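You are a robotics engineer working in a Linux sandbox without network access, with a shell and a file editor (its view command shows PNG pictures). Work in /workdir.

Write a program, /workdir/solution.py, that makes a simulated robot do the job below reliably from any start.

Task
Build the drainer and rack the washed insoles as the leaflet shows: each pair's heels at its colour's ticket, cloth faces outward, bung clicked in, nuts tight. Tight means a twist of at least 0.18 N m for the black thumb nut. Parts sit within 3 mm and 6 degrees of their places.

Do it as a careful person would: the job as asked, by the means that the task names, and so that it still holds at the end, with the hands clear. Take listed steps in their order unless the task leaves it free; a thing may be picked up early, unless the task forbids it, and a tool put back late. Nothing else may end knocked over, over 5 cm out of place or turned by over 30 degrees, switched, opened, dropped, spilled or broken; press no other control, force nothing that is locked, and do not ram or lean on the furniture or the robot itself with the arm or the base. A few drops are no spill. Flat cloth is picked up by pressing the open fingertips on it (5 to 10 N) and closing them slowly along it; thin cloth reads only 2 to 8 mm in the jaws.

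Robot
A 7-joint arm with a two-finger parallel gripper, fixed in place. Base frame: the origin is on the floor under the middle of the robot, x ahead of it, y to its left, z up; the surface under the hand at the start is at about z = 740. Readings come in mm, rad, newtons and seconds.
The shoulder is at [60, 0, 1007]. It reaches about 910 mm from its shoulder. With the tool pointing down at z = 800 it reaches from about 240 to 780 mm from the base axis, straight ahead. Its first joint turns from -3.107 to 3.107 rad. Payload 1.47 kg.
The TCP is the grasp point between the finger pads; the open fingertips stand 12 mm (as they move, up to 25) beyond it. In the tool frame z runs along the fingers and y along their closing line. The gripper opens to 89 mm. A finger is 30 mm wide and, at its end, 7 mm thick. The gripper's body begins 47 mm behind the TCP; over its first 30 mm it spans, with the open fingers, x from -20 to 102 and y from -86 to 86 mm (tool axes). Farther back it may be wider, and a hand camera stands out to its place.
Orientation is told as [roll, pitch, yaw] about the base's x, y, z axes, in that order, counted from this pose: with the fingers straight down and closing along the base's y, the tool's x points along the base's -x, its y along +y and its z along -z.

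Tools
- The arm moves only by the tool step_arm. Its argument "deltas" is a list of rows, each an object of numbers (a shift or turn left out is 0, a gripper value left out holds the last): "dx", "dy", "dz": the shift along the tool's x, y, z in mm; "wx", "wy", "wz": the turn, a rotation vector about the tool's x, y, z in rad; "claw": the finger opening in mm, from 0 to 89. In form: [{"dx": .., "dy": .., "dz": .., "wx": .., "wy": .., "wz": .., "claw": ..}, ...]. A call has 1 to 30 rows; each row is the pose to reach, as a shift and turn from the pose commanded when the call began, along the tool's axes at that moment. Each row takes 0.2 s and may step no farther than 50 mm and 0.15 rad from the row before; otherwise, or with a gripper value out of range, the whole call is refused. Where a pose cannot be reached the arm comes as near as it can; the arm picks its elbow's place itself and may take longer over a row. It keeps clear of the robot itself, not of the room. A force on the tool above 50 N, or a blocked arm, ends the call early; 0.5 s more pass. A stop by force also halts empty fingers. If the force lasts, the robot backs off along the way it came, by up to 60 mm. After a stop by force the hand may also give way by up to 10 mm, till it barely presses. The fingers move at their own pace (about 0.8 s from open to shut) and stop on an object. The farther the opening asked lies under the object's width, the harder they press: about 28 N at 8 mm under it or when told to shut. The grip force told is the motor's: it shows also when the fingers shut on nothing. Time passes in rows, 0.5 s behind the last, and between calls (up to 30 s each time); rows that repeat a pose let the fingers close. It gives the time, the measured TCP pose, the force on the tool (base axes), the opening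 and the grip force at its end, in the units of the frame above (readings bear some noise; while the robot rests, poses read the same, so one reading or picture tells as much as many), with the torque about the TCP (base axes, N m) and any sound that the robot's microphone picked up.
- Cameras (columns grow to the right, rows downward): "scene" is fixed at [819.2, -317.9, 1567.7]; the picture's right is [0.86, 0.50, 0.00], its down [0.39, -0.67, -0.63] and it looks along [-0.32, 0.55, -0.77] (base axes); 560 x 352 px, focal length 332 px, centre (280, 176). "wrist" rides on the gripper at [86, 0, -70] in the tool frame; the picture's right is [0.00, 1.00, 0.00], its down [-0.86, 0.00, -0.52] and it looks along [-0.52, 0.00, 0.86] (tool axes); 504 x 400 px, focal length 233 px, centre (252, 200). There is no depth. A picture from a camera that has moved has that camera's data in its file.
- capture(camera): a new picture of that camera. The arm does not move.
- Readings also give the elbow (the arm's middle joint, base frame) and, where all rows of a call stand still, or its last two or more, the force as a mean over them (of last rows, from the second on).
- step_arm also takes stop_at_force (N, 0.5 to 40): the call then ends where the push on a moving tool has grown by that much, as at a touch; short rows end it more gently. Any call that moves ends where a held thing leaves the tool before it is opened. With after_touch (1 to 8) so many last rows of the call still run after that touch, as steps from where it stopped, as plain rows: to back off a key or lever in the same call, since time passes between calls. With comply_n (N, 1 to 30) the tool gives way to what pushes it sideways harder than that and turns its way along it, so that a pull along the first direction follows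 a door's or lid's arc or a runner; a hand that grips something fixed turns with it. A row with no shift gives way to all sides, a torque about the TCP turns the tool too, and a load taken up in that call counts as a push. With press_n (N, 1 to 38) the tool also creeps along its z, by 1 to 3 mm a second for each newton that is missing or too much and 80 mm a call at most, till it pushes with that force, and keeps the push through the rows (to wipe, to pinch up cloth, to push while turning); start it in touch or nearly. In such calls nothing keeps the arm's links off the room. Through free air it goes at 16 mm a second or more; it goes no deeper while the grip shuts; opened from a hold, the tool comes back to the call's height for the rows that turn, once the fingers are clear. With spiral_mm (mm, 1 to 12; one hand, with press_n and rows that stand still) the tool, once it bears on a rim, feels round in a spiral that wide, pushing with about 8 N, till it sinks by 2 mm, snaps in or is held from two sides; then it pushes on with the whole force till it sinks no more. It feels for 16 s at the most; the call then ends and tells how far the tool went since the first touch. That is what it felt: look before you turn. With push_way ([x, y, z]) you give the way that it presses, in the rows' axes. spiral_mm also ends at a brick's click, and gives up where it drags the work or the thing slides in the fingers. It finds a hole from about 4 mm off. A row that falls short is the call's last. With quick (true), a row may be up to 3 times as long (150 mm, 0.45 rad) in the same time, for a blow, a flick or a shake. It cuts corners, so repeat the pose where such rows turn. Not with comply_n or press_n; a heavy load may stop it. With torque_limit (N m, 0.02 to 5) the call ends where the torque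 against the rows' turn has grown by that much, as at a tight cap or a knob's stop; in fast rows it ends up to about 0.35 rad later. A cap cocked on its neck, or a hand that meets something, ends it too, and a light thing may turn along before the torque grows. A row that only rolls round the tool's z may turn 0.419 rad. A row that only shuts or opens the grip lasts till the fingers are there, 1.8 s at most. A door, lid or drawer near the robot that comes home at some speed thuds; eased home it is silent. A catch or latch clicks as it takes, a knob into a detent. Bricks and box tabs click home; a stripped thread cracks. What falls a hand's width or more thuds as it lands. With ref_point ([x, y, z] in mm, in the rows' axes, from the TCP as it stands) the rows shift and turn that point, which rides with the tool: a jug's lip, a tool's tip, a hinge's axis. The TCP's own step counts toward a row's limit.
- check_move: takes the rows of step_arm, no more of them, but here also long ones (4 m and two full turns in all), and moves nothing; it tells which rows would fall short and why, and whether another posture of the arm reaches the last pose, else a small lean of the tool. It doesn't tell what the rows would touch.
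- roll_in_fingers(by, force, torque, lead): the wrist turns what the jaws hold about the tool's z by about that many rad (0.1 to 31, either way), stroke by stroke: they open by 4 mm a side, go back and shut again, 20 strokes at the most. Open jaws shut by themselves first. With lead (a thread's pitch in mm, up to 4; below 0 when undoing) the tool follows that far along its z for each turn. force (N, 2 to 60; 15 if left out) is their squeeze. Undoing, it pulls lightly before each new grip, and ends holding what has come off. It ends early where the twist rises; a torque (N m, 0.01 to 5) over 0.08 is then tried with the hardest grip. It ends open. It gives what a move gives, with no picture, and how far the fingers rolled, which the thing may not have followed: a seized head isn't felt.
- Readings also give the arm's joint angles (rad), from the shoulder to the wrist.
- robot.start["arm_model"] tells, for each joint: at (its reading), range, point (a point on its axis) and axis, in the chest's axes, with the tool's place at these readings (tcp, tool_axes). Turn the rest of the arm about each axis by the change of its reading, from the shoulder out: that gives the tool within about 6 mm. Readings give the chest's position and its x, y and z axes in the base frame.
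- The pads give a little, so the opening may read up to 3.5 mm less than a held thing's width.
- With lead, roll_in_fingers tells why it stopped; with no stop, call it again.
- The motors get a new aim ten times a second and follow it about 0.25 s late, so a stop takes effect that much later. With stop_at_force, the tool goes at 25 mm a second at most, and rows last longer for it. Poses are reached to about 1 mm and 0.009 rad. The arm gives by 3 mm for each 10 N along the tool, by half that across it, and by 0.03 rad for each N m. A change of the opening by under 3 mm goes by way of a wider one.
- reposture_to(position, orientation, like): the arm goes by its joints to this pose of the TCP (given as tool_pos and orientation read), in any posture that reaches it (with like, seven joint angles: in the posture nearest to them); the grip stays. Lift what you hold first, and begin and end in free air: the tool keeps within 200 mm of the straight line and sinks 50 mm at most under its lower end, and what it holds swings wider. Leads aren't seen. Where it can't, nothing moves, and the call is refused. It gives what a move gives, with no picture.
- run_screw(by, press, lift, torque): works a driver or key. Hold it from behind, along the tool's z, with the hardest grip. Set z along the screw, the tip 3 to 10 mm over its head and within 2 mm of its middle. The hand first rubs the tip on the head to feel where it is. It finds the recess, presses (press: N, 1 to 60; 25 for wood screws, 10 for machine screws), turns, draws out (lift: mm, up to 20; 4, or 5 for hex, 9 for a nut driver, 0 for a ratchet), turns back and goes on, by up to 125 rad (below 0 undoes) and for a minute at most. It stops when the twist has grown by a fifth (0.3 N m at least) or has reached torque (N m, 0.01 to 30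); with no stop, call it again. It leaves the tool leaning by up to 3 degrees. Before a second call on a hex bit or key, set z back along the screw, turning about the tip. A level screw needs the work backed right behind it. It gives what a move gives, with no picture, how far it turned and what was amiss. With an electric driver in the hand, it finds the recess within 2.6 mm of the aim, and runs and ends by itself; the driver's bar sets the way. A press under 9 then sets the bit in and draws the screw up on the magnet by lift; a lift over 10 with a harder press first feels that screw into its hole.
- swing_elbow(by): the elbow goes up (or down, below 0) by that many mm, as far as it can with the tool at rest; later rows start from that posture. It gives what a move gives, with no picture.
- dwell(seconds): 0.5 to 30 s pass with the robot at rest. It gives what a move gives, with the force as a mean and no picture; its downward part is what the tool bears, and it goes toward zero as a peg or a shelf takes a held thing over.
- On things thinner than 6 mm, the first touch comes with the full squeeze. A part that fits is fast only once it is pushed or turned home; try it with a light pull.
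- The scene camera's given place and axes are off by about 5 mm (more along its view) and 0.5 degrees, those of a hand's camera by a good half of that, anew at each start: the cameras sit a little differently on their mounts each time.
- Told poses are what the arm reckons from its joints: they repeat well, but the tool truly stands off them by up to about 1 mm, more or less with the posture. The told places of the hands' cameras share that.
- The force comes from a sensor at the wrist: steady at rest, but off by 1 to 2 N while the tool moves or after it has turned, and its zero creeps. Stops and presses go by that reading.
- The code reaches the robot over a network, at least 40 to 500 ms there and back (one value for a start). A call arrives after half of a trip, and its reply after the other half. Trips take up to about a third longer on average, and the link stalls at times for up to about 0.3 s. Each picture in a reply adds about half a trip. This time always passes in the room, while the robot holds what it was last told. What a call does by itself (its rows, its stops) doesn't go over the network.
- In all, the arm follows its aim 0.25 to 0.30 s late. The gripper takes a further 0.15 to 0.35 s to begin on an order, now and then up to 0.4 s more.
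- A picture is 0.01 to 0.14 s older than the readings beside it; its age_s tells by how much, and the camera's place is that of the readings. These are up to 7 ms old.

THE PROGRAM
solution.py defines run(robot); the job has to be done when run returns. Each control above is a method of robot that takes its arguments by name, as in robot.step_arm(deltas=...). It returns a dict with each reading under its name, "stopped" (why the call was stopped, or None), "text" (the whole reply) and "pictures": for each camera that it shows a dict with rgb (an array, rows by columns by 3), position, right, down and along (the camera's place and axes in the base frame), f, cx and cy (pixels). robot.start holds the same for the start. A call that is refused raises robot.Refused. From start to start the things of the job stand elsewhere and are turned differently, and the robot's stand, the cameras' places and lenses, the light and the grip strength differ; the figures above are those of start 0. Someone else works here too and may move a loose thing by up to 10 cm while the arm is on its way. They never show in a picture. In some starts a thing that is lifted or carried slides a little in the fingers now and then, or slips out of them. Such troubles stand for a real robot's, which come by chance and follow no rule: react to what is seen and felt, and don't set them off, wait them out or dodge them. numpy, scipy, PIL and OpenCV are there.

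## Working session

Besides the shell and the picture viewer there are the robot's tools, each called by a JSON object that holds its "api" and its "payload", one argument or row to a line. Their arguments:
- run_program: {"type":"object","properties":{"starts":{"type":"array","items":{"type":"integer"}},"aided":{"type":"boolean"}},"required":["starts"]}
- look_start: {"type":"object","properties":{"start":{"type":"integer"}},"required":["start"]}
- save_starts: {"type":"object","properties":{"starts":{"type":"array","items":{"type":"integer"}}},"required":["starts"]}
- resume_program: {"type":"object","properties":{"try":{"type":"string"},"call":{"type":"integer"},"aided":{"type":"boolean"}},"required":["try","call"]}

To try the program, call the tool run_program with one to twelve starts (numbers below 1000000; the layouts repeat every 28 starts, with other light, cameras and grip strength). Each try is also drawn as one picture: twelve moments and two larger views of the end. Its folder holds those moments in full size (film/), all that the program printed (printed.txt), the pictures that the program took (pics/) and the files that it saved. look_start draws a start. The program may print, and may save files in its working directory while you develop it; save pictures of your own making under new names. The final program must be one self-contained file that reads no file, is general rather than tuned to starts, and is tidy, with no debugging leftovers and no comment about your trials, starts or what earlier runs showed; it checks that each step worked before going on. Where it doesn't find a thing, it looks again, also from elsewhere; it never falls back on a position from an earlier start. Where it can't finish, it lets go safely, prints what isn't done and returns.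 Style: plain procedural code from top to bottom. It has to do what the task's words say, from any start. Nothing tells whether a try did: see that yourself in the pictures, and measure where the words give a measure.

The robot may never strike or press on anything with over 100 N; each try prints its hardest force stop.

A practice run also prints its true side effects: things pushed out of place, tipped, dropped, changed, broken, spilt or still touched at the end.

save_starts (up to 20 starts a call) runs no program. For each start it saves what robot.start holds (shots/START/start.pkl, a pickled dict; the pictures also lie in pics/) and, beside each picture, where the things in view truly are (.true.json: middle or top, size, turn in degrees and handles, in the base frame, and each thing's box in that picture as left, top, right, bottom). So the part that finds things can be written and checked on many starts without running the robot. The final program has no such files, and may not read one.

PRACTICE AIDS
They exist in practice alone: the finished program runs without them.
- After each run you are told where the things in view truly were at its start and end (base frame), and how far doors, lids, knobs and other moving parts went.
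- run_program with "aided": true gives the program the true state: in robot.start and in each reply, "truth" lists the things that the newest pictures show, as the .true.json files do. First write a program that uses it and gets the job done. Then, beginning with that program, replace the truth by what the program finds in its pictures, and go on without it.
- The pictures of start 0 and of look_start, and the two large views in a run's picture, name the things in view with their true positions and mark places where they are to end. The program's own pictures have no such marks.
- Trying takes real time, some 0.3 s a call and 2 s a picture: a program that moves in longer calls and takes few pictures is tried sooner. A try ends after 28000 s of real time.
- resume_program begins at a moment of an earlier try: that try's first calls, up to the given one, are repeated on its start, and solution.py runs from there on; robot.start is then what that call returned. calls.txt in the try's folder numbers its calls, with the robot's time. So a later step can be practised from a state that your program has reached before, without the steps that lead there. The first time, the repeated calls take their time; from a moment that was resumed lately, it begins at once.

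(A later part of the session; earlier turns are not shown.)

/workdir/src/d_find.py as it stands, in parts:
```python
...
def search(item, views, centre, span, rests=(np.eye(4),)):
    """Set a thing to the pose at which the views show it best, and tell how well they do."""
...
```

{"api": "run_program", "payload": {
  "starts": [0,1,3,4,5,6,7,8,9,10,11,13],
  "aided": true
}}

```text
start 0: the program ran to its end; ended at 363 s after 266 calls; force stops 0; side effects: none; picture: runs/015_start0/film.png
truly, at the start (base frame, mm): drainer pan middle [506.0, 375.0, 824.0], turned 44.0 degrees; slotted comb middle [704.0, 305.0, 764.0], turned -127.0 degrees; slotted comb middle [698.0, 207.0, 764.0], turned 45.0 degrees; washed grey insole middle [217.0, 515.0, 792.0], turned -31.0 degrees; washed grey insole middle [145.0, 558.0, 792.0], turned -31.0 degrees; grey ticket middle [525.0, -5.0, 764.0], turned -46.0 degrees; washed blue insole middle [265.0, 486.0, 791.0], turned -31.0 degrees; washed blue insole middle [97.0, 587.0, 791.0], turned -31.0 degrees; blue ticket middle [463.0, 58.0, 764.0], turned -46.0 degrees; washed orange insole middle [169.0, 544.0, 789.0], turned -31.0 degrees; washed orange insole middle [241.0, 500.0, 789.0], turned -31.0 degrees; orange ticket middle [556.0, -36.0, 764.0], turned -46.0 degrees; washed purple insole middle [121.0, 573.0, 788.0], turned -31.0 degrees; washed purple insole middle [193.0, 529.0, 788.0], turned -31.0 degrees; purple ticket middle [494.0, 27.0, 764.0], turned -46.0 degrees; carrying handle middle [692.0, 131.0, 746.0], turned 46.0 degrees
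truly, at the end (base frame, mm): drainer pan middle [506.0, 375.0, 824.0], turned 44.0 degrees; slotted comb middle [550.0, 331.0, 772.0], turned -136.0 degrees; slotted comb middle [464.0, 417.0, 772.0], turned 44.0 degrees; washed grey insole middle [217.0, 515.0, 792.0], turned -31.0 degrees; washed grey insole middle [145.0, 558.0, 792.0], turned -31.0 degrees; grey ticket middle [538.0, 221.0, 770.0], turned -136.0 degrees; washed blue insole middle [265.0, 486.0, 791.0], turned -31.0 degrees; blue ticket middle [578.0, 260.0, 770.0], turned -136.0 degrees; washed orange insole middle [169.0, 544.0, 789.0], turned -31.0 degrees; washed orange insole middle [241.0, 500.0, 789.0], turned -31.0 degrees; orange ticket middle [618.0, 300.0, 770.0], turned -136.0 degrees; washed purple insole middle [193.0, 529.0, 788.0], turned -31.0 degrees; purple ticket middle [623.0, 184.0, 760.0], turned -98.0 degrees; carrying handle middle [692.0, 131.0, 746.0], turned 46.0 degrees; handle post middle [811.0, 115.0, 817.0], turned -23.0 degrees; handle post middle [834.0, 170.0, 817.0], turned -23.0 degrees
Trouble with the purple ticket: it slipped out of the fingers.
Not done: the purple ticket and all that comes after it.

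start 1: the program ran to its end; ended at 1340 s after 846 calls; force stops 0; side effects: none; picture: runs/015_start1/film.png
truly, at the start (base frame, mm): drainer pan middle [483.0, -4.0, 824.0], turned -90.0 degrees; slotted comb middle [512.0, -204.0, 764.0], turned 4.0 degrees; slotted comb middle [509.0, -270.0, 764.0], turned 14.0 degrees; washed grey insole middle [524.0, 273.0, 792.0], turned -86.0 degrees; washed grey insole middle [518.0, 357.0, 792.0], turned -86.0 degrees; grey ticket middle [316.0, -311.0, 764.0], turned -90.0 degrees; washed blue insole middle [527.0, 217.0, 791.0], turned -86.0 degrees; washed blue insole middle [515.0, 413.0, 791.0], turned -86.0 degrees; blue ticket middle [316.0, -223.0, 764.0], turned -90.0 degrees; washed orange insole middle [520.0, 329.0, 789.0], turned -86.0 degrees; washed orange insole middle [525.0, 245.0, 789.0], turned -86.0 degrees; orange ticket middle [317.0, -355.0, 764.0], turned -90.0 degrees; washed purple insole middle [516.0, 385.0, 788.0], turned -86.0 degrees; washed purple insole middle [522.0, 301.0, 788.0], turned -86.0 degrees; purple ticket middle [316.0, -267.0, 764.0], turned -90.0 degrees; carrying handle middle [676.0, -412.0, 746.0], turned -93.0 degrees
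truly, at the end (base frame, mm): drainer pan middle [483.0, -4.0, 824.0], turned -90.0 degrees; slotted comb middle [422.0, -5.0, 772.0], turned -90.0 degrees; slotted comb middle [543.0, -4.0, 772.0], turned -90.0 degrees; washed grey insole middle [497.0, 93.0, 806.0], turned -90.0 degrees; washed grey insole middle [497.0, 66.0, 806.0], turned -89.0 degrees; grey ticket middle [350.0, 78.0, 770.0], turned 90.0 degrees; washed blue insole middle [497.0, 38.0, 805.0], turned -89.0 degrees; washed blue insole middle [498.0, 10.0, 805.0], turned -90.0 degrees; blue ticket middle [351.0, 22.0, 770.0], turned 90.0 degrees; washed orange insole middle [498.0, -18.0, 803.0], turned -90.0 degrees; washed orange insole middle [499.0, -47.0, 803.0], turned -90.0 degrees; orange ticket middle [351.0, -33.0, 770.0], turned -90.0 degrees; washed purple insole middle [500.0, -74.0, 802.0], turned -90.0 degrees; washed purple insole middle [499.0, -102.0, 802.0], turned -90.0 degrees; purple ticket middle [352.0, -89.0, 770.0], turned -90.0 degrees; carrying handle middle [482.0, -4.0, 889.0], turned 90.0 degrees
The purple insole does not sit right.

start 3: the program ran to its end; ended at 227 s after 159 calls; force stops 0; side effects: none; picture: runs/015_start3/film.png
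truly, at the start (base frame, mm): drainer pan middle [410.0, 291.0, 824.0], turned -44.0 degrees; slotted comb middle [617.0, 181.0, 764.0], turned 48.0 degrees; slotted comb middle [646.0, 151.0, 764.0], turned 45.0 degrees; washed grey insole middle [289.0, 561.0, 792.0], turned -35.0 degrees; washed grey insole middle [220.0, 609.0, 792.0], turned -35.0 degrees; grey ticket middle [533.0, 11.0, 764.0], turned -45.0 degrees; washed blue insole middle [334.0, 528.0, 791.0], turned -35.0 degrees; washed blue insole middle [174.0, 641.0, 791.0], turned -35.0 degrees; blue ticket middle [470.0, 73.0, 764.0], turned -45.0 degrees; washed orange insole middle [243.0, 593.0, 789.0], turned -35.0 degrees; washed orange insole middle [312.0, 545.0, 789.0], turned -35.0 degrees; orange ticket middle [564.0, -20.0, 764.0], turned -45.0 degrees; washed purple insole middle [197.0, 625.0, 788.0], turned -35.0 degrees; washed purple insole middle [266.0, 577.0, 788.0], turned -35.0 degrees; purple ticket middle [501.0, 42.0, 764.0], turned -45.0 degrees; carrying handle middle [770.0, 275.0, 746.0], turned -43.0 degrees
truly, at the end (base frame, mm): drainer pan middle [410.0, 291.0, 824.0], turned -44.0 degrees; slotted comb middle [617.0, 181.0, 764.0], turned 48.0 degrees; slotted comb middle [646.0, 151.0, 764.0], turned 45.0 degrees; washed grey insole middle [289.0, 561.0, 792.0], turned -35.0 degrees; washed grey insole middle [220.0, 609.0, 792.0], turned -35.0 degrees; grey ticket middle [533.0, 11.0, 764.0], turned -45.0 degrees; washed blue insole middle [334.0, 528.0, 791.0], turned -35.0 degrees; washed blue insole middle [174.0, 641.0, 791.0], turned -35.0 degrees; blue ticket middle [470.0, 73.0, 764.0], turned -45.0 degrees; washed orange insole middle [243.0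, 593.0, 789.0], turned -35.0 degrees; washed orange insole middle [312.0, 545.0, 789.0], turned -35.0 degrees; orange ticket middle [564.0, -20.0, 764.0], turned -45.0 degrees; washed purple insole middle [197.0, 625.0, 788.0], turned -35.0 degrees; washed purple insole middle [266.0, 577.0, 788.0], turned -35.0 degrees; purple ticket middle [501.0, 42.0, 764.0], turned -45.0 degrees; carrying handle middle [770.0, 275.0, 746.0], turned -43.0 degrees
Trouble with the red bung: the fingers did not get hold of it.
Trouble with the red bung: the fingers did not get hold of it.
Trouble with the red bung: the fingers did not get hold of it.
Trouble with the red bung: the fingers did not get hold of it.
Trouble with the red bung: the fingers did not get hold of it.
Trouble with the red bung: the fingers did not get hold of it.
Trouble with the red bung: the fingers did not get hold of it.
Not done: the red bung and all that comes after it.

start 4: the program ran to its end; ended at 1076 s after 778 calls; force stops 0; side effects: none; picture: runs/015_start4/film.png
truly, at the start (base frame, mm): drainer pan middle [371.0, 318.0, 824.0], turned -44.0 degrees; slotted comb middle [561.0, 229.0, 764.0], turned 45.0 degrees; slotted comb middle [554.0, 440.0, 764.0], turned 111.0 degrees; washed grey insole middle [174.0, 554.0, 792.0], turned -48.0 degrees; washed grey insole middle [117.0, 616.0, 792.0], turned -48.0 degrees; grey ticket middle [507.0, -1.0, 764.0], turned -44.0 degrees; washed blue insole middle [212.0, 513.0, 791.0], turned -48.0 degrees; washed blue insole middle [79.0, 658.0, 791.0], turned -48.0 degrees; blue ticket middle [444.0, 60.0, 764.0], turned -44.0 degrees; washed orange insole middle [136.0, 596.0, 789.0], turned -48.0 degrees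; washed orange insole middle [193.0, 534.0, 789.0], turned -48.0 degrees; orange ticket middle [539.0, -32.0, 764.0], turned -44.0 degrees; washed purple insole middle [98.0, 637.0, 788.0], turned -48.0 degrees; washed purple insole middle [155.0, 575.0, 788.0], turned -48.0 degrees; purple ticket middle [476.0, 29.0, 764.0], turned -44.0 degrees; carrying handle middle [654.0, 200.0, 746.0], turned 33.0 degrees
truly, at the end (base frame, mm): drainer pan middle [371.0, 318.0, 824.0], turned -44.0 degrees; slotted comb middle [328.0, 274.0, 772.0], turned 136.0 degrees; slotted comb middle [412.0, 361.0, 772.0], turned -44.0 degrees; washed grey insole middle [310.0, 396.0, 806.0], turned -44.0 degrees; washed grey insole middle [330.0, 375.0, 806.0], turned -44.0 degrees; grey ticket middle [219.0, 281.0, 770.0], turned 136.0 degrees; washed blue insole middle [349.0, 357.0, 805.0], turned -44.0 degrees; washed blue insole middle [371.0, 339.0, 805.0], turned -44.0 degrees; blue ticket middle [259.0, 242.0, 770.0], turned 136.0 degrees; washed orange insole middle [391.0, 318.0, 803.0], turned -44.0 degrees; washed orange insole middle [411.0, 298.0, 803.0], turned -44.0 degrees; orange ticket middle [299.0, 203.0, 770.0], turned -44.0 degrees; washed purple insole middle [432.0, 281.0, 802.0], turned -44.0 degrees; washed purple insole middle [451.0, 262.0, 802.0], turned -44.0 degrees; purple ticket middle [338.0, 165.0, 770.0], turned -44.0 degrees; carrying handle middle [314.0, 350.0, 829.0], turned -39.0 degrees
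The grey insole does not sit right.
The grey insole does not sit right.
The orange insole does not sit right.
The orange insole does not sit right.
The orange insole does not sit right.
The orange insole does not sit right.
The teal handle does not sit right.
Trouble with the teal handle: it is not where it was.
Trouble with the teal handle: it is not where it was.
Trouble with the teal handle: it is not where it was.
Trouble with the teal handle: it is not where it was.
Trouble with the teal handle: it is not where it was.
Trouble with the teal handle: it is not where it was.
Not done: the teal handle and all that comes after it.

start 5: the program ran to its end; ended at 610 s after 362 calls; force stops 0; side effects: washed grey right is still touched; drainer comb0 does not stay where it was left; picture: runs/015_start5/film.png
truly, at the start (base frame, mm): drainer pan middle [411.0, 350.0, 824.0], turned -44.0 degrees; slotted comb middle [602.0, 256.0, 764.0], turned 49.0 degrees; slotted comb middle [641.0, 221.0, 764.0], turned 42.0 degrees; washed grey insole middle [180.0, 524.0, 792.0], turned -59.0 degrees; washed grey insole middle [136.0, 595.0, 792.0], turned -59.0 degrees; grey ticket middle [500.0, 43.0, 764.0], turned -57.0 degrees; washed blue insole middle [209.0, 476.0, 791.0], turned -59.0 degrees; washed blue insole middle [107.0, 643.0, 791.0], turned -59.0 degrees; blue ticket middle [452.0, 117.0, 764.0], turned -57.0 degrees; washed orange insole middle [151.0, 571.0, 789.0], turned -59.0 degrees; washed orange insole middle [195.0, 500.0, 789.0], turned -59.0 degrees; orange ticket middle [524.0, 6.0, 764.0], turned -57.0 degrees; washed purple insole middle [122.0, 619.0, 788.0], turned -59.0 degrees; washed purple insole middle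 [166.0, 548.0, 788.0], turned -59.0 degrees; purple ticket middle [476.0, 80.0, 764.0], turned -57.0 degrees; carrying handle middle [725.0, 242.0, 746.0], turned 44.0 degrees
truly, at the end (base frame, mm): drainer pan middle [411.0, 350.0, 824.0], turned -44.0 degrees; slotted comb middle [377.0, 309.0, 944.0], turned 140.0 degrees; slotted comb middle [437.0, 374.0, 766.0], turned -35.0 degrees; washed grey insole middle [350.0, 425.0, 991.0], turned -40.0 degrees; washed grey insole middle [136.0, 595.0, 792.0], turned -59.0 degrees; grey ticket middle [260.0, 315.0, 770.0], turned -45.0 degrees; washed blue insole middle [209.0, 476.0, 791.0], turned -59.0 degrees; washed blue insole middle [107.0, 643.0, 791.0], turned -59.0 degrees; blue ticket middle [299.0, 275.0, 770.0], turned -45.0 degrees; washed orange insole middle [151.0, 571.0, 789.0], turned -59.0 degrees; washed orange insole middle [195.0, 500.0, 789.0], turned -59.0 degrees; orange ticket middle [339.0, 237.0, 770.0], turned -45.0 degrees; washed purple insole middle [122.0, 619.0, 788.0], turned -59.0 degrees; washed purple insole middle [166.0, 548.0, 788.0], turned -59.0 degrees; purple ticket middle [378.0, 198.0, 770.0], turned 136.0 degrees; carrying handle middle [725.0, 242.0, 746.0], turned 44.0 degrees
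Trouble with the grey insole: it did not go home.
Trouble with the grey insole: it did not go home.
Trouble with the grey insole: it did not go home.
Trouble with the grey insole: it did not go home.
Trouble with the grey insole: it did not go home.
Trouble with the grey insole: it did not go home.
Trouble with the grey insole: it did not go home.
Not done: the grey insole and all that comes after it.

start 6: the program ran to its end; ended at 203 s after 146 calls; force stops 0; side effects: none; picture: runs/015_start6/film.png
truly, at the start (base frame, mm): drainer pan middle [484.0, -44.0, 824.0], turned 179.0 degrees; slotted comb middle [254.0, -67.0, 764.0], turned 91.0 degrees; slotted comb middle [706.0, -494.0, 764.0], turned 11.0 degrees; washed grey insole middle [457.0, 270.0, 792.0], turned -72.0 degrees; washed grey insole middle [432.0, 350.0, 792.0], turned -72.0 degrees; grey ticket middle [317.0, -335.0, 764.0], turned -85.0 degrees; washed blue insole middle [474.0, 217.0, 791.0], turned -72.0 degrees; washed blue insole middle [415.0, 404.0, 791.0], turned -72.0 degrees; blue ticket middle [309.0, -247.0, 764.0], turned -85.0 degrees; washed orange insole middle [440.0, 324.0, 789.0], turned -72.0 degrees; washed orange insole middle [466.0, 244.0, 789.0], turned -72.0 degrees; orange ticket middle [322.0, -379.0, 764.0], turned -85.0 degrees; washed purple insole middle [423.0, 377.0, 788.0], turned -72.0 degrees; washed purple insole middle [449.0, 297.0, 788.0], turned -72.0 degrees; purple ticket middle [313.0, -291.0, 764.0], turned -85.0 degrees; carrying handle middle [585.0, -287.0, 746.0], turned -4.0 degrees
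truly, at the end (base frame, mm): drainer pan middle [484.0, -44.0, 824.0], turned 179.0 degrees; slotted comb middle [483.0, -104.0, 772.0], turned 178.0 degrees; slotted comb middle [706.0, -494.0, 764.0], turned 11.0 degrees; washed grey insole middle [457.0, 270.0, 792.0], turned -72.0 degrees; washed grey insole middle [432.0, 350.0, 792.0], turned -72.0 degrees; grey ticket middle [317.0, -335.0, 764.0], turned -85.0 degrees; washed blue insole middle [474.0, 217.0, 791.0], turned -72.0 degrees; washed blue insole middle [415.0, 404.0, 791.0], turned -72.0 degrees; blue ticket middle [309.0, -247.0, 764.0], turned -85.0 degrees; washed orange insole middle [440.0, 324.0, 789.0], turned -72.0 degrees; washed orange insole middle [466.0, 244.0, 789.0], turned -72.0 degrees; orange ticket middle [322.0, -379.0, 764.0], turned -85.0 degrees; washed purple insole middle [423.0, 377.0, 788.0], turned -72.0 degrees; washed purple insole middle [449.0, 297.0, 788.0], turned -72.0 degrees; purple ticket middle [313.0, -291.0, 764.0], turned -85.0 degrees; carrying handle middle [585.0, -287.0, 746.0], turned -4.0 degrees
Trouble with the white comb: there is no way to grip it.
Trouble with the white comb: there is no way to grip it.
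Trouble with the white comb: there is no way to grip it.
Trouble with the white comb: there is no way to grip it.
Trouble with the white comb: there is no way to grip it.
Trouble with the white comb: there is no way to grip it.
Trouble with the white comb: there is no way to grip it.
Not done: the white comb and all that comes after it.

start 7: the program ran to its end; ended at 909 s after 647 calls; force stops 0; side effects: none; picture: runs/015_start7/film.png
truly, at the start (base frame, mm): drainer pan middle [405.0, 39.0, 824.0], turned -89.0 degrees; slotted comb middle [495.0, -150.0, 764.0], turned 0.0 degrees; slotted comb middle [438.0, -197.0, 764.0], turned -3.0 degrees; washed grey insole middle [480.0, 349.0, 792.0], turned -102.0 degrees; washed grey insole middle [497.0, 431.0, 792.0], turned -102.0 degrees; grey ticket middle [276.0, -293.0, 764.0], turned -91.0 degrees; washed blue insole middle [468.0, 294.0, 791.0], turned -102.0 degrees; washed blue insole middle [509.0, 486.0, 791.0], turned -102.0 degrees; washed orange insole middle [491.0, 404.0, 789.0], turned -102.0 degrees; washed orange insole middle [474.0, 322.0, 789.0], turned -102.0 degrees; orange ticket middle [275.0, -337.0, 764.0], turned -91.0 degrees; washed purple insole middle [503.0, 459.0, 788.0], turned -102.0 degrees; washed purple insole middle [485.0, 377.0, 788.0], turned -102.0 degrees; carrying handle middle [489.0, -267.0, 746.0], turned 2.0 degrees; handle post middle [495.0, -353.0, 817.0], turned -76.0 degrees; handle post middle [553.0, -338.0, 817.0], turned -76.0 degrees
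truly, at the end (base frame, mm): drainer pan middle [405.0, 39.0, 824.0], turned -89.0 degrees; slotted comb middle [344.0, 38.0, 772.0], turned 91.0 degrees; slotted comb middle [465.0, 41.0, 772.0], turned 91.0 degrees; washed grey insole middle [418.0, 138.0, 806.0], turned -89.0 degrees; washed grey insole middle [417.0, 110.0, 806.0], turned -88.0 degrees; grey ticket middle [271.0, 121.0, 770.0], turned 92.0 degrees; washed blue insole middle [419.0, 82.0, 805.0], turned -89.0 degrees; washed blue insole middle [420.0, 55.0, 805.0], turned -89.0 degrees; blue ticket middle [273.0, 65.0, 770.0], turned 91.0 degrees; washed orange insole middle [421.0, 27.0, 803.0], turned -89.0 degrees; washed orange insole middle [422.0, -2.0, 803.0], turned -88.0 degrees; orange ticket middle [274.0, 8.0, 770.0], turned -88.0 degrees; washed purple insole middle [421.0, -30.0, 802.0], turned -89.0 degrees; washed purple insole middle [485.0, 377.0, 788.0], turned -102.0 degrees; purple ticket middle [275.0, -49.0, 770.0], turned -89.0 degrees; carrying handle middle [489.0, -267.0, 746.0], turned 2.0 degrees
The grey insole does not sit right.
The purple insole does not sit right.
The purple insole does not sit right.
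The purple insole does not sit right.
The purple insole does not sit right.
The purple insole does not sit right.
The purple insole does not sit right.
The purple insole does not sit right.
Not done: the purple insole and all that comes after it.

start 8: the program ran to its end; ended at 1251 s after 802 calls; force stops 0; side effects: none; picture: runs/015_start8/film.png
truly, at the start (base frame, mm): drainer pan middle [514.0, -51.0, 824.0], turned -9.0 degrees; slotted comb middle [563.0, -251.0, 764.0], turned -3.0 degrees; slotted comb middle [575.0, -296.0, 764.0], turned -3.0 degrees; washed grey insole middle [461.0, 251.0, 792.0], turned -91.0 degrees; washed grey insole middle [463.0, 335.0, 792.0], turned -91.0 degrees; grey ticket middle [346.0, -348.0, 764.0], turned -91.0 degrees; washed blue insole middle [460.0, 195.0, 791.0], turned -91.0 degrees; washed blue insole middle [464.0, 391.0, 791.0], turned -91.0 degrees; blue ticket middle [348.0, -260.0, 764.0], turned -91.0 degrees; washed orange insole middle [462.0, 307.0, 789.0], turned -91.0 degrees; washed orange insole middle [460.0, 223.0, 789.0], turned -91.0 degrees; orange ticket middle [345.0, -392.0, 764.0], turned -91.0 degrees; washed purple insole middle [464.0, 363.0, 788.0], turned -91.0 degrees; washed purple insole middle [462.0, 279.0, 788.0], turned -91.0 degrees; purple ticket middle [347.0, -304.0, 764.0], turned -91.0 degrees; carrying handle middle [542.0, -354.0, 746.0], turned 2.0 degrees
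truly, at the end (base frame, mm): drainer pan middle [514.0, -51.0, 824.0], turned -9.0 degrees; slotted comb middle [504.0, -111.0, 772.0], turned 171.0 degrees; slotted comb middle [524.0, 8.0, 772.0], turned 171.0 degrees; washed grey insole middle [421.0, -22.0, 806.0], turned -9.0 degrees; washed grey insole middle [448.0, -26.0, 806.0], turned -9.0 degrees; grey ticket middle [409.0, -167.0, 770.0], turned 170.0 degrees; washed blue insole middle [475.0, -30.0, 805.0], turned -10.0 degrees; washed blue insole middle [503.0, -35.0, 805.0], turned -9.0 degrees; blue ticket middle [464.0, -176.0, 770.0], turned -9.0 degrees; washed orange insole middle [531.0, -39.0, 803.0], turned -10.0 degrees; washed orange insole middle [558.0, -44.0, 803.0], turned -10.0 degrees; orange ticket middle [519.0, -185.0, 770.0], turned 171.0 degrees; washed purple insole middle [586.0, -47.0, 802.0], turned -9.0 degrees; washed purple insole middle [614.0, -52.0, 802.0], turned -9.0 degrees; purple ticket middle [575.0, -195.0, 770.0], turned 171.0 degrees; carrying handle middle [514.0, -52.0, 889.0], turned -10.0 degrees

start 9: the program ran to its end; ended at 589 s after 399 calls; force stops 0; side effects: washed grey left is still touched; picture: runs/015_start9/film.png
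truly, at the start (base frame, mm): drainer pan middle [399.0, 325.0, 824.0], turned -42.0 degrees; slotted comb middle [581.0, 217.0, 764.0], turned 47.0 degrees; slotted comb middle [596.0, 173.0, 764.0], turned 45.0 degrees; washed grey insole middle [208.0, 587.0, 792.0], turned -16.0 degrees; washed grey insole middle [127.0, 611.0, 792.0], turned -16.0 degrees; grey ticket middle [527.0, 7.0, 764.0], turned -43.0 degrees; washed blue insole middle [262.0, 571.0, 791.0], turned -16.0 degrees; washed blue insole middle [74.0, 627.0, 791.0], turned -16.0 degrees; blue ticket middle [463.0, 67.0, 764.0], turned -43.0 degrees; washed orange insole middle [154.0, 603.0, 789.0], turned -16.0 degrees; washed orange insole middle [235.0, 579.0, 789.0], turned -16.0 degrees; orange ticket middle [559.0, -23.0, 764.0], turned -43.0 degrees; washed purple insole middle [101.0, 619.0, 788.0], turned -16.0 degrees; washed purple insole middle [181.0, 595.0, 788.0], turned -16.0 degrees; purple ticket middle [495.0, 37.0, 764.0], turned -43.0 degrees; carrying handle middle [676.0, 196.0, 746.0], turned 46.0 degrees
truly, at the end (base frame, mm): drainer pan middle [399.0, 325.0, 824.0], turned -42.0 degrees; slotted comb middle [359.0, 278.0, 772.0], turned -41.0 degrees; slotted comb middle [438.0, 370.0, 772.0], turned -41.0 degrees; washed grey insole middle [334.0, 399.0, 806.0], turned -41.0 degrees; washed grey insole middle [354.0, 381.0, 991.0], turned -40.0 degrees; grey ticket middle [249.0, 281.0, 770.0], turned 139.0 degrees; washed blue insole middle [262.0, 571.0, 791.0], turned -16.0 degrees; washed blue insole middle [74.0, 627.0, 791.0], turned -16.0 degrees; blue ticket middle [290.0, 245.0, 770.0], turned -42.0 degrees; washed orange insole middle [154.0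, 603.0, 789.0], turned -16.0 degrees; washed orange insole middle [235.0, 579.0, 789.0], turned -16.0 degrees; orange ticket middle [332.0, 208.0, 770.0], turned -42.0 degrees; washed purple insole middle [101.0, 619.0, 788.0], turned -16.0 degrees; washed purple insole middle [181.0, 595.0, 788.0], turned -16.0 degrees; purple ticket middle [375.0, 170.0, 770.0], turned -41.0 degrees; carrying handle middle [676.0, 196.0, 746.0], turned 46.0 degrees
Trouble with the grey insole: it did not go home.
Trouble with the grey insole: it did not go home.
Trouble with the grey insole: it did not go home.
Trouble with the grey insole: it did not go home.
Trouble with the grey insole: it did not go home.
Trouble with the grey insole: it did not go home.
Trouble with the grey insole: it did not go home.
Not done: the grey insole and all that comes after it.

start 10: the program ran to its end; ended at 1380 s after 884 calls; force stops 0; side effects: none; picture: runs/015_start10/film.png
truly, at the start (base frame, mm): drainer pan middle [393.0, 399.0, 824.0], turned -46.0 degrees; slotted comb middle [554.0, 254.0, 764.0], turned -132.0 degrees; slotted comb middle [567.0, 211.0, 764.0], turned 46.0 degrees; washed grey insole middle [221.0, 632.0, 792.0], turned -45.0 degrees; washed grey insole middle [162.0, 691.0, 792.0], turned -45.0 degrees; grey ticket middle [465.0, 53.0, 764.0], turned -43.0 degrees; washed blue insole middle [261.0, 592.0, 791.0], turned -45.0 degrees; washed blue insole middle [122.0, 730.0, 791.0], turned -45.0 degrees; blue ticket middle [401.0, 113.0, 764.0], turned -43.0 degrees; washed orange insole middle [182.0, 671.0, 789.0], turned -45.0 degrees; washed orange insole middle [241.0, 612.0, 789.0], turned -45.0 degrees; orange ticket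 middle [497.0, 23.0, 764.0], turned -43.0 degrees; washed purple insole middle [142.0, 711.0, 788.0], turned -45.0 degrees; washed purple insole middle [202.0, 651.0, 788.0], turned -45.0 degrees; purple ticket middle [433.0, 83.0, 764.0], turned -43.0 degrees; carrying handle middle [638.0, 218.0, 746.0], turned 43.0 degrees
truly, at the end (base frame, mm): drainer pan middle [393.0, 399.0, 824.0], turned -46.0 degrees; slotted comb middle [349.0, 357.0, 772.0], turned -46.0 degrees; slotted comb middle [436.0, 440.0, 772.0], turned 134.0 degrees; washed grey insole middle [336.0, 480.0, 806.0], turned -46.0 degrees; washed grey insole middle [355.0, 459.0, 806.0], turned -46.0 degrees; grey ticket middle [240.0, 368.0, 770.0], turned 134.0 degrees; washed blue insole middle [374.0, 439.0, 805.0], turned -46.0 degrees; washed blue insole middle [392.0, 419.0, 805.0], turned -46.0 degrees; blue ticket middle [278.0, 328.0, 770.0], turned -47.0 degrees; washed orange insole middle [413.0, 399.0, 803.0], turned -46.0 degrees; washed orange insole middle [434.0, 380.0, 803.0], turned -46.0 degrees; orange ticket middle [317.0, 287.0, 770.0], turned 133.0 degrees; washed purple insole middle [451.0, 358.0, 802.0], turned -46.0 degrees; washed purple insole middle [472.0, 338.0, 802.0], turned -46.0 degrees; purple ticket middle [355.0, 247.0, 770.0], turned -46.0 degrees; carrying handle middle [392.0, 398.0, 889.0], turned 134.0 degrees
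Trouble with the red bung: a move fell short (None).
The purple insole does not sit right.
The purple insole does not sit right.

start 11: the program ran to its end; ended at 328 s after 229 calls; force stops 0; side effects: drainer comb0 is still touched; picture: runs/015_start11/film.png
truly, at the start (base frame, mm): drainer pan middle [536.0, -81.0, 824.0], turned 176.0 degrees; slotted comb middle [299.0, -457.0, 764.0], turned -87.0 degrees; slotted comb middle [584.0, -292.0, 764.0], turned -12.0 degrees; washed grey insole middle [495.0, 215.0, 792.0], turned -75.0 degrees; washed grey insole middle [473.0, 296.0, 792.0], turned -75.0 degrees; grey ticket middle [343.0, -347.0, 764.0], turned -90.0 degrees; washed blue insole middle [509.0, 161.0, 791.0], turned -75.0 degrees; washed blue insole middle [459.0, 350.0, 791.0], turned -75.0 degrees; blue ticket middle [343.0, -259.0, 764.0], turned -90.0 degrees; washed orange insole middle [481.0, 269.0, 789.0], turned -75.0 degrees; washed orange insole middle [502.0, 188.0, 789.0], turned -75.0 degrees; orange ticket middle [343.0, -391.0, 764.0], turned -90.0 degrees; washed purple insole middle [466.0, 323.0, 788.0], turned -75.0 degrees; washed purple insole middle [488.0, 242.0, 788.0], turned -75.0 degrees; purple ticket middle [343.0, -303.0, 764.0], turned -90.0 degrees; carrying handle middle [532.0, -363.0, 746.0], turned 0.0 degrees
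truly, at the end (base frame, mm): drainer pan middle [536.0, -81.0, 824.0], turned 176.0 degrees; slotted comb middle [571.0, -22.0, 985.0], turned 176.0 degrees; slotted comb middle [532.0, -140.0, 772.0], turned -4.0 degrees; washed grey insole middle [495.0, 215.0, 792.0], turned -75.0 degrees; washed grey insole middle [473.0, 296.0, 792.0], turned -75.0 degrees; grey ticket middle [343.0, -347.0, 764.0], turned -90.0 degrees; washed blue insole middle [509.0, 161.0, 791.0], turned -75.0 degrees; washed blue insole middle [459.0, 350.0, 791.0], turned -75.0 degrees; blue ticket middle [343.0, -259.0, 764.0], turned -90.0 degrees; washed orange insole middle [481.0, 269.0, 789.0], turned -75.0 degrees; washed orange insole middle [502.0, 188.0, 789.0], turned -75.0 degrees; orange ticket middle [343.0, -391.0, 764.0], turned -90.0 degrees; washed purple insole middle [466.0, 323.0, 788.0], turned -75.0 degrees; washed purple insole middle [488.0, 242.0, 788.0], turned -75.0 degrees; purple ticket middle [343.0, -303.0, 764.0], turned -90.0 degrees; carrying handle middle [532.0, -363.0, 746.0], turned 0.0 degrees
Trouble with the white comb: it did not go home.
Trouble with the white comb: it did not go home.
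Trouble with the white comb: it did not go home.
Trouble with the white comb: it did not go home.
Trouble with the white comb: it did not go home.
Trouble with the white comb: it did not go home.
Trouble with the white comb: it did not go home.
Not done: the white comb and all that comes after it.

start 13: the program ran to its end; ended at 918 s after 641 calls; force stops 0; side effects: none; picture: runs/015_start13/film.png
truly, at the start (base frame, mm): drainer pan middle [498.0, 67.0, 824.0], turned -90.0 degrees; slotted comb middle [497.0, -130.0, 764.0], turned -2.0 degrees; slotted comb middle [510.0, -231.0, 764.0], turned 0.0 degrees; washed grey insole middle [549.0, 341.0, 792.0], turned -93.0 degrees; washed grey insole middle [554.0, 424.0, 792.0], turned -93.0 degrees; grey ticket middle [329.0, -222.0, 764.0], turned -93.0 degrees; washed blue insole middle [546.0, 285.0, 791.0], turned -93.0 degrees; washed blue insole middle [557.0, 480.0, 791.0], turned -93.0 degrees; blue ticket middle [334.0, -134.0, 764.0], turned -93.0 degrees; washed orange insole middle [552.0, 397.0, 789.0], turned -93.0 degrees; washed orange insole middle [547.0, 313.0, 789.0], turned -93.0 degrees; orange ticket middle [327.0, -265.0, 764.0], turned -93.0 degrees; washed purple insole middle [556.0, 452.0, 788.0], turned -93.0 degrees; washed purple insole middle [551.0, 369.0, 788.0], turned -93.0 degrees; purple ticket middle [332.0, -178.0, 764.0], turned -93.0 degrees; carrying handle middle [728.0, -413.0, 746.0], turned -97.0 degrees
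truly, at the end (base frame, mm): drainer pan middle [497.0, 66.0, 824.0], turned -89.0 degrees; slotted comb middle [437.0, 65.0, 772.0], turned -89.0 degrees; slotted comb middle [557.0, 67.0, 772.0], turned 91.0 degrees; washed grey insole middle [510.0, 164.0, 806.0], turned -90.0 degrees; washed grey insole middle [511.0, 136.0, 806.0], turned -89.0 degrees; grey ticket middle [365.0, 148.0, 770.0], turned -89.0 degrees; washed blue insole middle [512.0, 108.0, 805.0], turned -89.0 degrees; washed blue insole middle [513.0, 80.0, 805.0], turned -89.0 degrees; blue ticket middle [365.0, 93.0, 770.0], turned -89.0 degrees; washed orange insole middle [512.0, 52.0, 803.0], turned -89.0 degrees; washed orange insole middle [513.0, 24.0, 803.0], turned -89.0 degrees; orange ticket middle [365.0, 36.0, 770.0], turned 90.0 degrees; washed purple insole middle [513.0, -4.0, 802.0], turned -89.0 degrees; washed purple insole middle [511.0, -32.0, 802.0], turned -89.0 degrees; purple ticket middle [366.0, -19.0, 770.0], turned -89.0 degrees; carrying handle middle [728.0, -413.0, 746.0], turned -97.0 degrees
Trouble with the red bung: it is not where it was.
The purple insole does not sit right.
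The purple insole does not sit right.
Trouble with the teal handle: there is no way to grip it.
Trouble with the teal handle: there is no way to grip it.
Trouble with the teal handle: there is no way to grip it.
Trouble with the teal handle: there is no way to grip it.
Trouble with the teal handle: there is no way to grip it.
Trouble with the teal handle: there is no way to grip it.
Trouble with the teal handle: there is no way to grip it.
Not done: the teal handle and all that comes after it.
```

```bash
cd /workdir; cat > L <<'E'
#!/usr/bin/env python
import sys,re
t=open(f'/workdir/runs/{sys.argv[1]}/log.txt').read()
o=''
for l in t.split('\n'):
    b=l[14:].strip()
    if 'settle' in l or 'as much as was asked' in l or re.search(r'TOUCH \| *$',l) or b.startswith(('lifted','gripped')) and len(sys.argv)<5: continue
    b=re.sub(r'\[ ','[',b).replace(' ]',']').replace('-0. ','0 ').replace('the tool went since the first touch','went').replace('it sank and bears again, or is held from two sides; the commanded pose is now the measured one','SANK')
    b=re.sub(r'^pan (\S+) .*',r'pan \1',b)
    o+=('\n'+l[:14] if b.startswith(('STEP','CRASH','END')) else '; ')+b
for l in o.split('\n'):
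    if len(sys.argv)<3 or re.search(sys.argv[2],l): print(l[:int(sys.argv[3]) if len(sys.argv)>3 else 1500])
E
for s in 0 1 3 4 5 6 7 8 9 10 11 13; do echo "== $s"; grep -h -B1 "SLID" runs/015_start$s/log.txt | grep hand | head -8 | cut -c5- | tr '\n' ';'; echo; grep -h "MOVED\|refused\|slip" runs/015_start$s/log.txt | cut -c5-150 | head -5; done
```

```text
== 0

  53  356  TROUBLE it slipped out of the fingers
  53  356  slip at 646.6 311.8 957.1 48.79
== 1
 113  847  in hand 0.44 0.60 [-1.82 3.86] -2.93;
== 3

== 4
  59  404  in hand 0.89 0.59 [-1.13 2.92] 1.67;  63  438  in hand 0.62 0.53 [-3.24 5.91] 5.34;  67  471  in hand 0.63 0.51 [-5.07 9.16] 8.86;  77  552  in hand 0.87 0.55 [-1.77 2.21] 1.69;  91  664  in hand 0.37 0.54 [-5.2 1.22] -3.49;  95  702  in hand 0.41 0.60 [-3.08 1.89] -2.96;  99  743  in hand 0.35 0.57 [-2.77 1.84] -2.49; 133 1033  in hand 0.49 0.64 [ 0.02 -0.04] -0.83;
== 5
  34  213  in hand 0.66 0.62 [-0.05 4.76] 0.01;
== 6

== 7
  39  256  in hand 0.54 0.58 [-1.89 1.76] 0.02;  44  300  in hand 0.52 0.63 [-1.53 0.51] -1.06;  54  380  in hand 0.64 0.71 [-1.59 1.26] -0.58;  64  462  in hand 0.81 0.44 [-2.93 6.05] 5.14;  68  495  in hand 0.41 0.45 [-4.21 4.97] 5.25;
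== 8
 109  784  in hand 0.47 0.40 [-0.02 0.55] -2.73;
== 9
  54  354  in hand 0.14 0.55 [0.67 1.38] 1.67;
== 10
  24  116  in hand 0.35 0.45 [-6.54 5.19] -1.04;  25  143  in hand 0.45 0.54 [-1.63 1.65] -0.26;  85  602  in hand 0.82 0.51 [0.02 3.07] -2.95;  94  671  in hand 0.61 0.51 [0.41 2.87] 1.03; 118  870  in hand 0.41 0.67 [0.03 2.08] -0.53;
== 11
  29  166  in hand 0.67 0.67 [-0.1 2.58] -0.25;  35  229  in hand 0.69 0.66 [-0.36 -0.08] 1.78;  36  250  in hand 0.66 0.67 [-0.28 -0.1 ] 1.65;  37  267  in hand 0.67 0.70 [-0.08 -0.08] 1.37;  38  282  in hand 0.70 0.69 [-0.65 0.08] 2.69;  39  300  in hand 0.69 0.74 [-0.36 -0.13] 1.49;
== 13
  96  726  in hand 0.74 0.48 [-1.51 4.91] 4.64; 100  760  in hand 0.73 0.48 [-1.05 4.1 ] 5.26; 104  792  in hand 0.60 0.48 [-1.87 2.96] 3.47;
  23  124  MOVED bung 0.00 (0.61 0.80) 389.1 -411.3 739.9 172.40 315.0 -399.2 739.9 172.40
```

```bash
cd /workdir && ./L 015_start5 "comb.*seen" 500;  ./L 015_start11 "STEP white" 700; ./L 015_start9 "STEP grey insole" 600; ./L 015_start3 "STEP red" 300 1; ./L 015_start10 "STEP red" 700; ./L 015_start4 "STEP teal" 500; ./L 015_start7 "STEP purple insole" 500; ./L 015_start0 "STEP purple t" 500;  ./L 015_start8 "STEP black nut" 700
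```

```text
  98  25  146 STEP white comb 640.9 220.9 740.1 42.07; plan -0.02 ([0. 0. 47.5] 0.00 34); seen 0.76 [0.26 -0.21]; in hand 0.70 0.64 [0.02 -0.02] 0.03; pan 0.78; felt -0.20; placed 0.57 [-0.69 0.09]
 126  30  185 STEP white comb 602.6 255.7 740.1 48.92; plan 0.07 ([0. 0. 47.5] 0.00 34); seen 0.72 [-0.34 -0.61]; in hand 0.66 0.62 [-0.05 4.76] 0.01; SLID; pan 0.77; felt 0.14; placed 0.56 [0.6 0.5]
  99  25  141 STEP white comb 584.2 -292.5 740.2 167.94; plan -0.08 ([0. 0. 47.5] 0.00 34); seen 0.73 [-0.16 -0.04]; in hand 0.67 0.67 [-0.1 2.58] -0.25; SLID; pan 0.78; felt 0.02; placed 0.68 [0.09 0.31]
 131  30  182 STEP white comb 301.0 -484.6 740.2 92.81; plan 0.01 ([0. 0. 47.5] 0.00 34); seen 0.65 [0.21 0.74]; in hand 0.69 0.66 [-0.03 -0.02] 0.07; pan 0.70; felt 20.80; > stopped in row 5: SANK | went: [-0.3, 0.5, -9.3]; spiral 9.90; TROUBLE it did not go home; in hand 0.69 0.66 [-0.36 -0.08] 1.78; SLID; pan 0.70; felt 19.80; > stopped in row 5: SANK | went: [-0.6, 0.1, -9.3]; spiral 10.05; TROUBLE it did not go home; in hand 0.66 0.67 [-0.28 -0.1] 1.65; SLID; pan 0.71; felt 22.84; > stopped in row 5: SANK | went: [-0.5, 0.5, -11.3]; spiral 9.76; TROUBLE it did not go home; in hand 0.67 0.70 [-0.08 -0.08] 1.37; SLID; pan 0.71; felt 19.84; > stopped in row 5: SANK | went: [-0.8, 0.9, -7.6
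 272  55  374 STEP grey insole 208.6 587.5 748.1 73.55; weak tub 0.38; plan 0.25 ([60. 0. 89.06] 0.00 16); seen 0.86 [1.36 1.04]; in hand 0.83 0.70 [-0.01 2.01] -1.42; pan 0.69; felt 0.10; placed 0.65 [-0.1 -0.35]
 300  60  412 STEP grey insole 128.3 610.5 748.1 73.67; weak tub 0.39; plan 0.26 ([60. 0. 89.06] 0.00 16); seen 0.86 [0.88 0.69]; in hand 0.85 0.57 [3.62 2.54] -0.33; pan 0.71; felt 10.15; > stopped in row 5: SANK | went: [-1.9, 0.9, -7.7]; spiral 4.47; TROUBLE it did not go home; in hand 0.85 0.56 [3.43 2.53] -0.33; pan 0.71; felt 8.65; > stopped in row 5: SANK | went: [-0.8, 1.1, -6.2]; spiral 4.67; TROUBLE it did not go home; in hand 0.85 0.56 [3.39 2.63] -0.38; pan 0.71; felt 8.35; > stopped in row 5: SANK | went: [-1.4, -0.3, -5.4]; spiral 4.70; TROUBLE it did not go home; in hand 0.85 0.
  69  20   99 STEP red bung 619.3 -91.0 740.1 172.40; plan -0.06 ([0. 0. 36.] 0.00 35); seen 0.44 [0.14 -1.11]; gripped 21.60; TROUBLE the fingers did not get hold of it; plan -0.00 ([0. 0. 36.] 0.00 35); seen 0.30 [0.75 0.64]; gripped 22.10; TROUBLE the fingers did not get hold of it; weak strip 0.
  69  20   93 STEP red bung 599.5 3.1 747.2 145.07; weak block 0.44; plan -0.09 ([0. 0. 36.] 0.00 35); seen 0.60 [0.15 0.23]; in hand 0.35 0.45 [-6.54 5.19] -1.04; SLID; pan 0.65; felt 1.53; > None | went: [-0.5, -2.1, -0.2]; TROUBLE a move fell short (None); in hand 0.45 0.54 [-1.63 1.65] -0.26; SLID; pan 0.68; felt -0.28; > stopped in row 5: SANK | went: [-5.7, -5.5, -7.3] / heard: snap; placed 0.87 [0.71 0.53]
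 723 129 1009 STEP teal handle 654.2 200.7 740.2 32.88; weak nut 0.00; plan -0.03 ([0. 0. 27.14] 0.00 46); seen 0.74 [1.6 -0.06]; in hand 0.49 0.64 [0.02 -0.04] -0.83; SLID; pan 0.71; felt 27.07; > stopped in row 5: SANK | went: [-0.2, 1.0, -22.8]; spiral 0.68; placed 0.15 [0 0.]; plan 0.03 ([0. 0. 27.14] 0.00 46); seen 0.17 [0 0.]; TROUBLE it is not where it was; plan 0.03 ([0. 0. 27.14] 0.00 46); seen 0.16 [0 0.]; TROUBLE it is not where it was; plan 0.03 ([0. 0. 27.14] 0.00 46); seen 0.16 [0 
 465  89  663 STEP purple insole 502.8 458.9 748.2 -11.76; weak tub 0.38; plan 0.24 ([60. 0. 80.37] 0.00 26); seen 0.72 [-2.29 0.65]; in hand 0.63 0.63 [1.63 3.07] -1.99; pan 0.61; felt -0.50; placed 0.47 [-3.06 1.61]; plan 0.39 ([60. 0. 80.37] 0.00 16); seen 0.46 [-2.27 -0.45]; in hand 0.57 0.54 [-1.42 0.8] -0.22; pan 0.60; felt 0.12; placed 0.41 [2.43 2.01]; plan 0.40 ([60. 0. 80.37] 0.00 16); seen 0.47 [5.74 -1.05]; in hand 0.58 0.62 [0.79 0.96] -0.30; pan 0.57; felt -0.02; placed 0.47 [-1.17
 243  50  334 STEP purple ticket 493.2 25.1 743.9 134.11; plan 0.00 ([0. 0. 44.5] 0.00 26); seen 0.62 [0.27 -0.34]; > the held thing left the tool; the commanded pose is now the measured one | heard: thud; TROUBLE it slipped out of the fingers; slip at 646.6 311.8 957.1 48.79
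 581 110  796 STEP black nut 487.3 -417.0 740.1 133.07; plan -0.10 ([0. 0. 27.58] 0.00 47); seen 0.79 [-0.31 -0.11]; in hand 0.80 0.46 [0.86 -0.69] -1.67; pan 0.54; felt 0.61; placed 0.52 [0.03 -0.17]; stroke 0.00 1.30; seen 0.42 [-0.05 -0.08]; > stopped in row 9: the torque grew by the amount asked; the commanded pose is now the measured one |; twists 37.51 [0.08 0.13 0.14 0.11 0.15 0.17 0.32]
 688 116 1018 STEP black nut 580.0 -499.3 740.1 133.07; weak block 0.00; plan 0.22 ([0.76 0.76 29.43] 0.14 37); seen 0.75 [-0.17 -0.42]; in hand 0.64 0.72 [0.1 -0.48] 0.57; pan 0.64; felt 0.51; placed 0.58 [0.14 -0.1]; stroke 0.00 1.30; seen 0.57 [-0.61 -0.14]; > stopped in row 11: the torque grew by the amount asked; the commanded pose is now the measured one |; twists 37.75 [0.12 0.15 0.19 0.18 0.18 0.25 0.23 0.17 0.19 0.17 0.14 0.19 0.26 0.33]
```

```bash
cd /workdir && ./L 015_start5 "STEP grey insole" 520; ./L 015_start5 "ticket.*seen" 200 | grep -o "in hand.*"; ./L 015_start9 "seen" 300 | grep -o "in hand[^;]*;.*felt[^;]*" | cut -c1-70; ./L 015_start3 "found" 900 | grep -o "found b[^;]*"; python - <<'E'
import cv2,glob,numpy as np
a=sorted(glob.glob('runs/015_start0/pics/*wrist.png'))[-1]
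ims=[cv2.imread(a)]+[cv2.resize(cv2.imread(f'runs/015_start4/o{n}.jpg'),(504,400),interpolation=cv2.INTER_AREA) for n in (131,133,134)]
cv2.imwrite('v/a.png',np.vstack([np.hstack(ims[:2]),np.hstack(ims[2:])]))
E
```

```text
 271  55  383 STEP grey insole 180.7 523.9 748.1 31.48; weak tub 0.30; plan 0.28 ([60. 0. 89.06] 0.00 16); seen 0.69 [0.72 0.31]; in hand 0.84 0.78 [0.25 2.08] -1.11; pan 0.72; felt 5.84; > None | went: [1.0, -1.1, -3.6]; spiral 3.89; TROUBLE it did not go home; in hand 0.84 0.78 [0.23 1.9] -1.09; pan 0.62; felt 26.24; > stopped in row 5: SANK | went: [-0.2, -0.7, -22.7]; spiral 4.56; TROUBLE it did not go home; in hand 0.84 0.78 [0.22 2.2] -1.21; pan 0.61; felt 4.86; > None | went: [4.3, -4.8, -0.1]; spiral 3.70; 
in hand 0.48 0.51 [-1.21 0.09] 0.11; pan 0.60; felt -0.40; placed 0.69 [0.27 0.87]
in hand 0.31 0.51 [-0.41 0.21] -0.19; pan 0.68; felt -0.10; placed 0.68 [0.05 0.75]
in hand 0.35 0.45 [-0.51 1.27] 0.57; pan 0.67; felt -0.40; placed 0.70 [0.82 1.5]
in hand 0.51 0.34 [0.18 1.2] 1.06; pan 0.59; felt 0.30; placed 0.66 [0.01 0.22]
in hand 0.45 0.41 [-0.66 0.78] -0.83; pan 0.67; felt 5.40
in hand 0.72 0.59 [-0.06 0.02] 0.02; pan 0.76; felt 0.20
in hand 0.67 0.61 [0. -0.01] 0.07; pan 0.65; felt 0.30
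in hand 0.46 0.42 [0.1 0.36] -0.56; pan 0.58; felt 0.00
in hand 0.43 0.46 [0.12 -0.06] 0.18; pan 0.66; felt 0.10
in hand 0.41 0.51 [-0.38 1.44] 1.05; pan 0.60; felt 10.90
in hand 0.14 0.55 [0.67 1.38] 1.67; SLID; pan 0.62; felt 9.21
in hand 0.83 0.70 [-0.01 2.01] -1.42; pan 0.69; felt 0.10
in hand 0.85 0.57 [3.62 2.54] -0.33; pan 0.71; felt 10.15
found bung 0.36 619.3 -91.0 740.1 172.40
found block 0.37 641.5 -47.5 740.1 137.65
```

View /workdir/v/a.png

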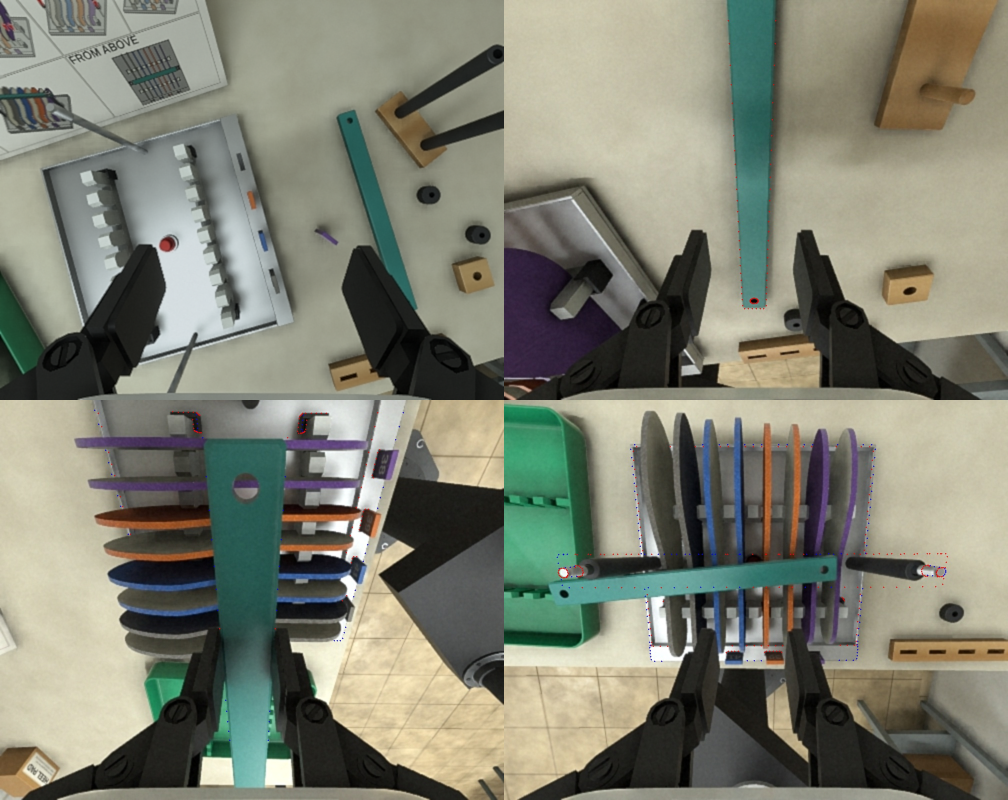

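```bash
cd /workdir && python - <<'E'
import cv2,glob,numpy as np
f=lambda s,n:cv2.imread(f'runs/015_start{s}/o{n:03d}.jpg')
p=lambda s,n:cv2.imread(sorted(glob.glob(f'runs/015_start{s}/pics/*wrist.png'))[n])
ims=[f(3,22)[100:500,252:756],p(11,31),f(7,94)[0:400,252:756],f(7,91)[::2,::2]]
cv2.imwrite('v/a.png',np.vstack([np.hstack(ims[:2]),np.hstack(ims[2:])]))
E
```

```text
(no output)
```

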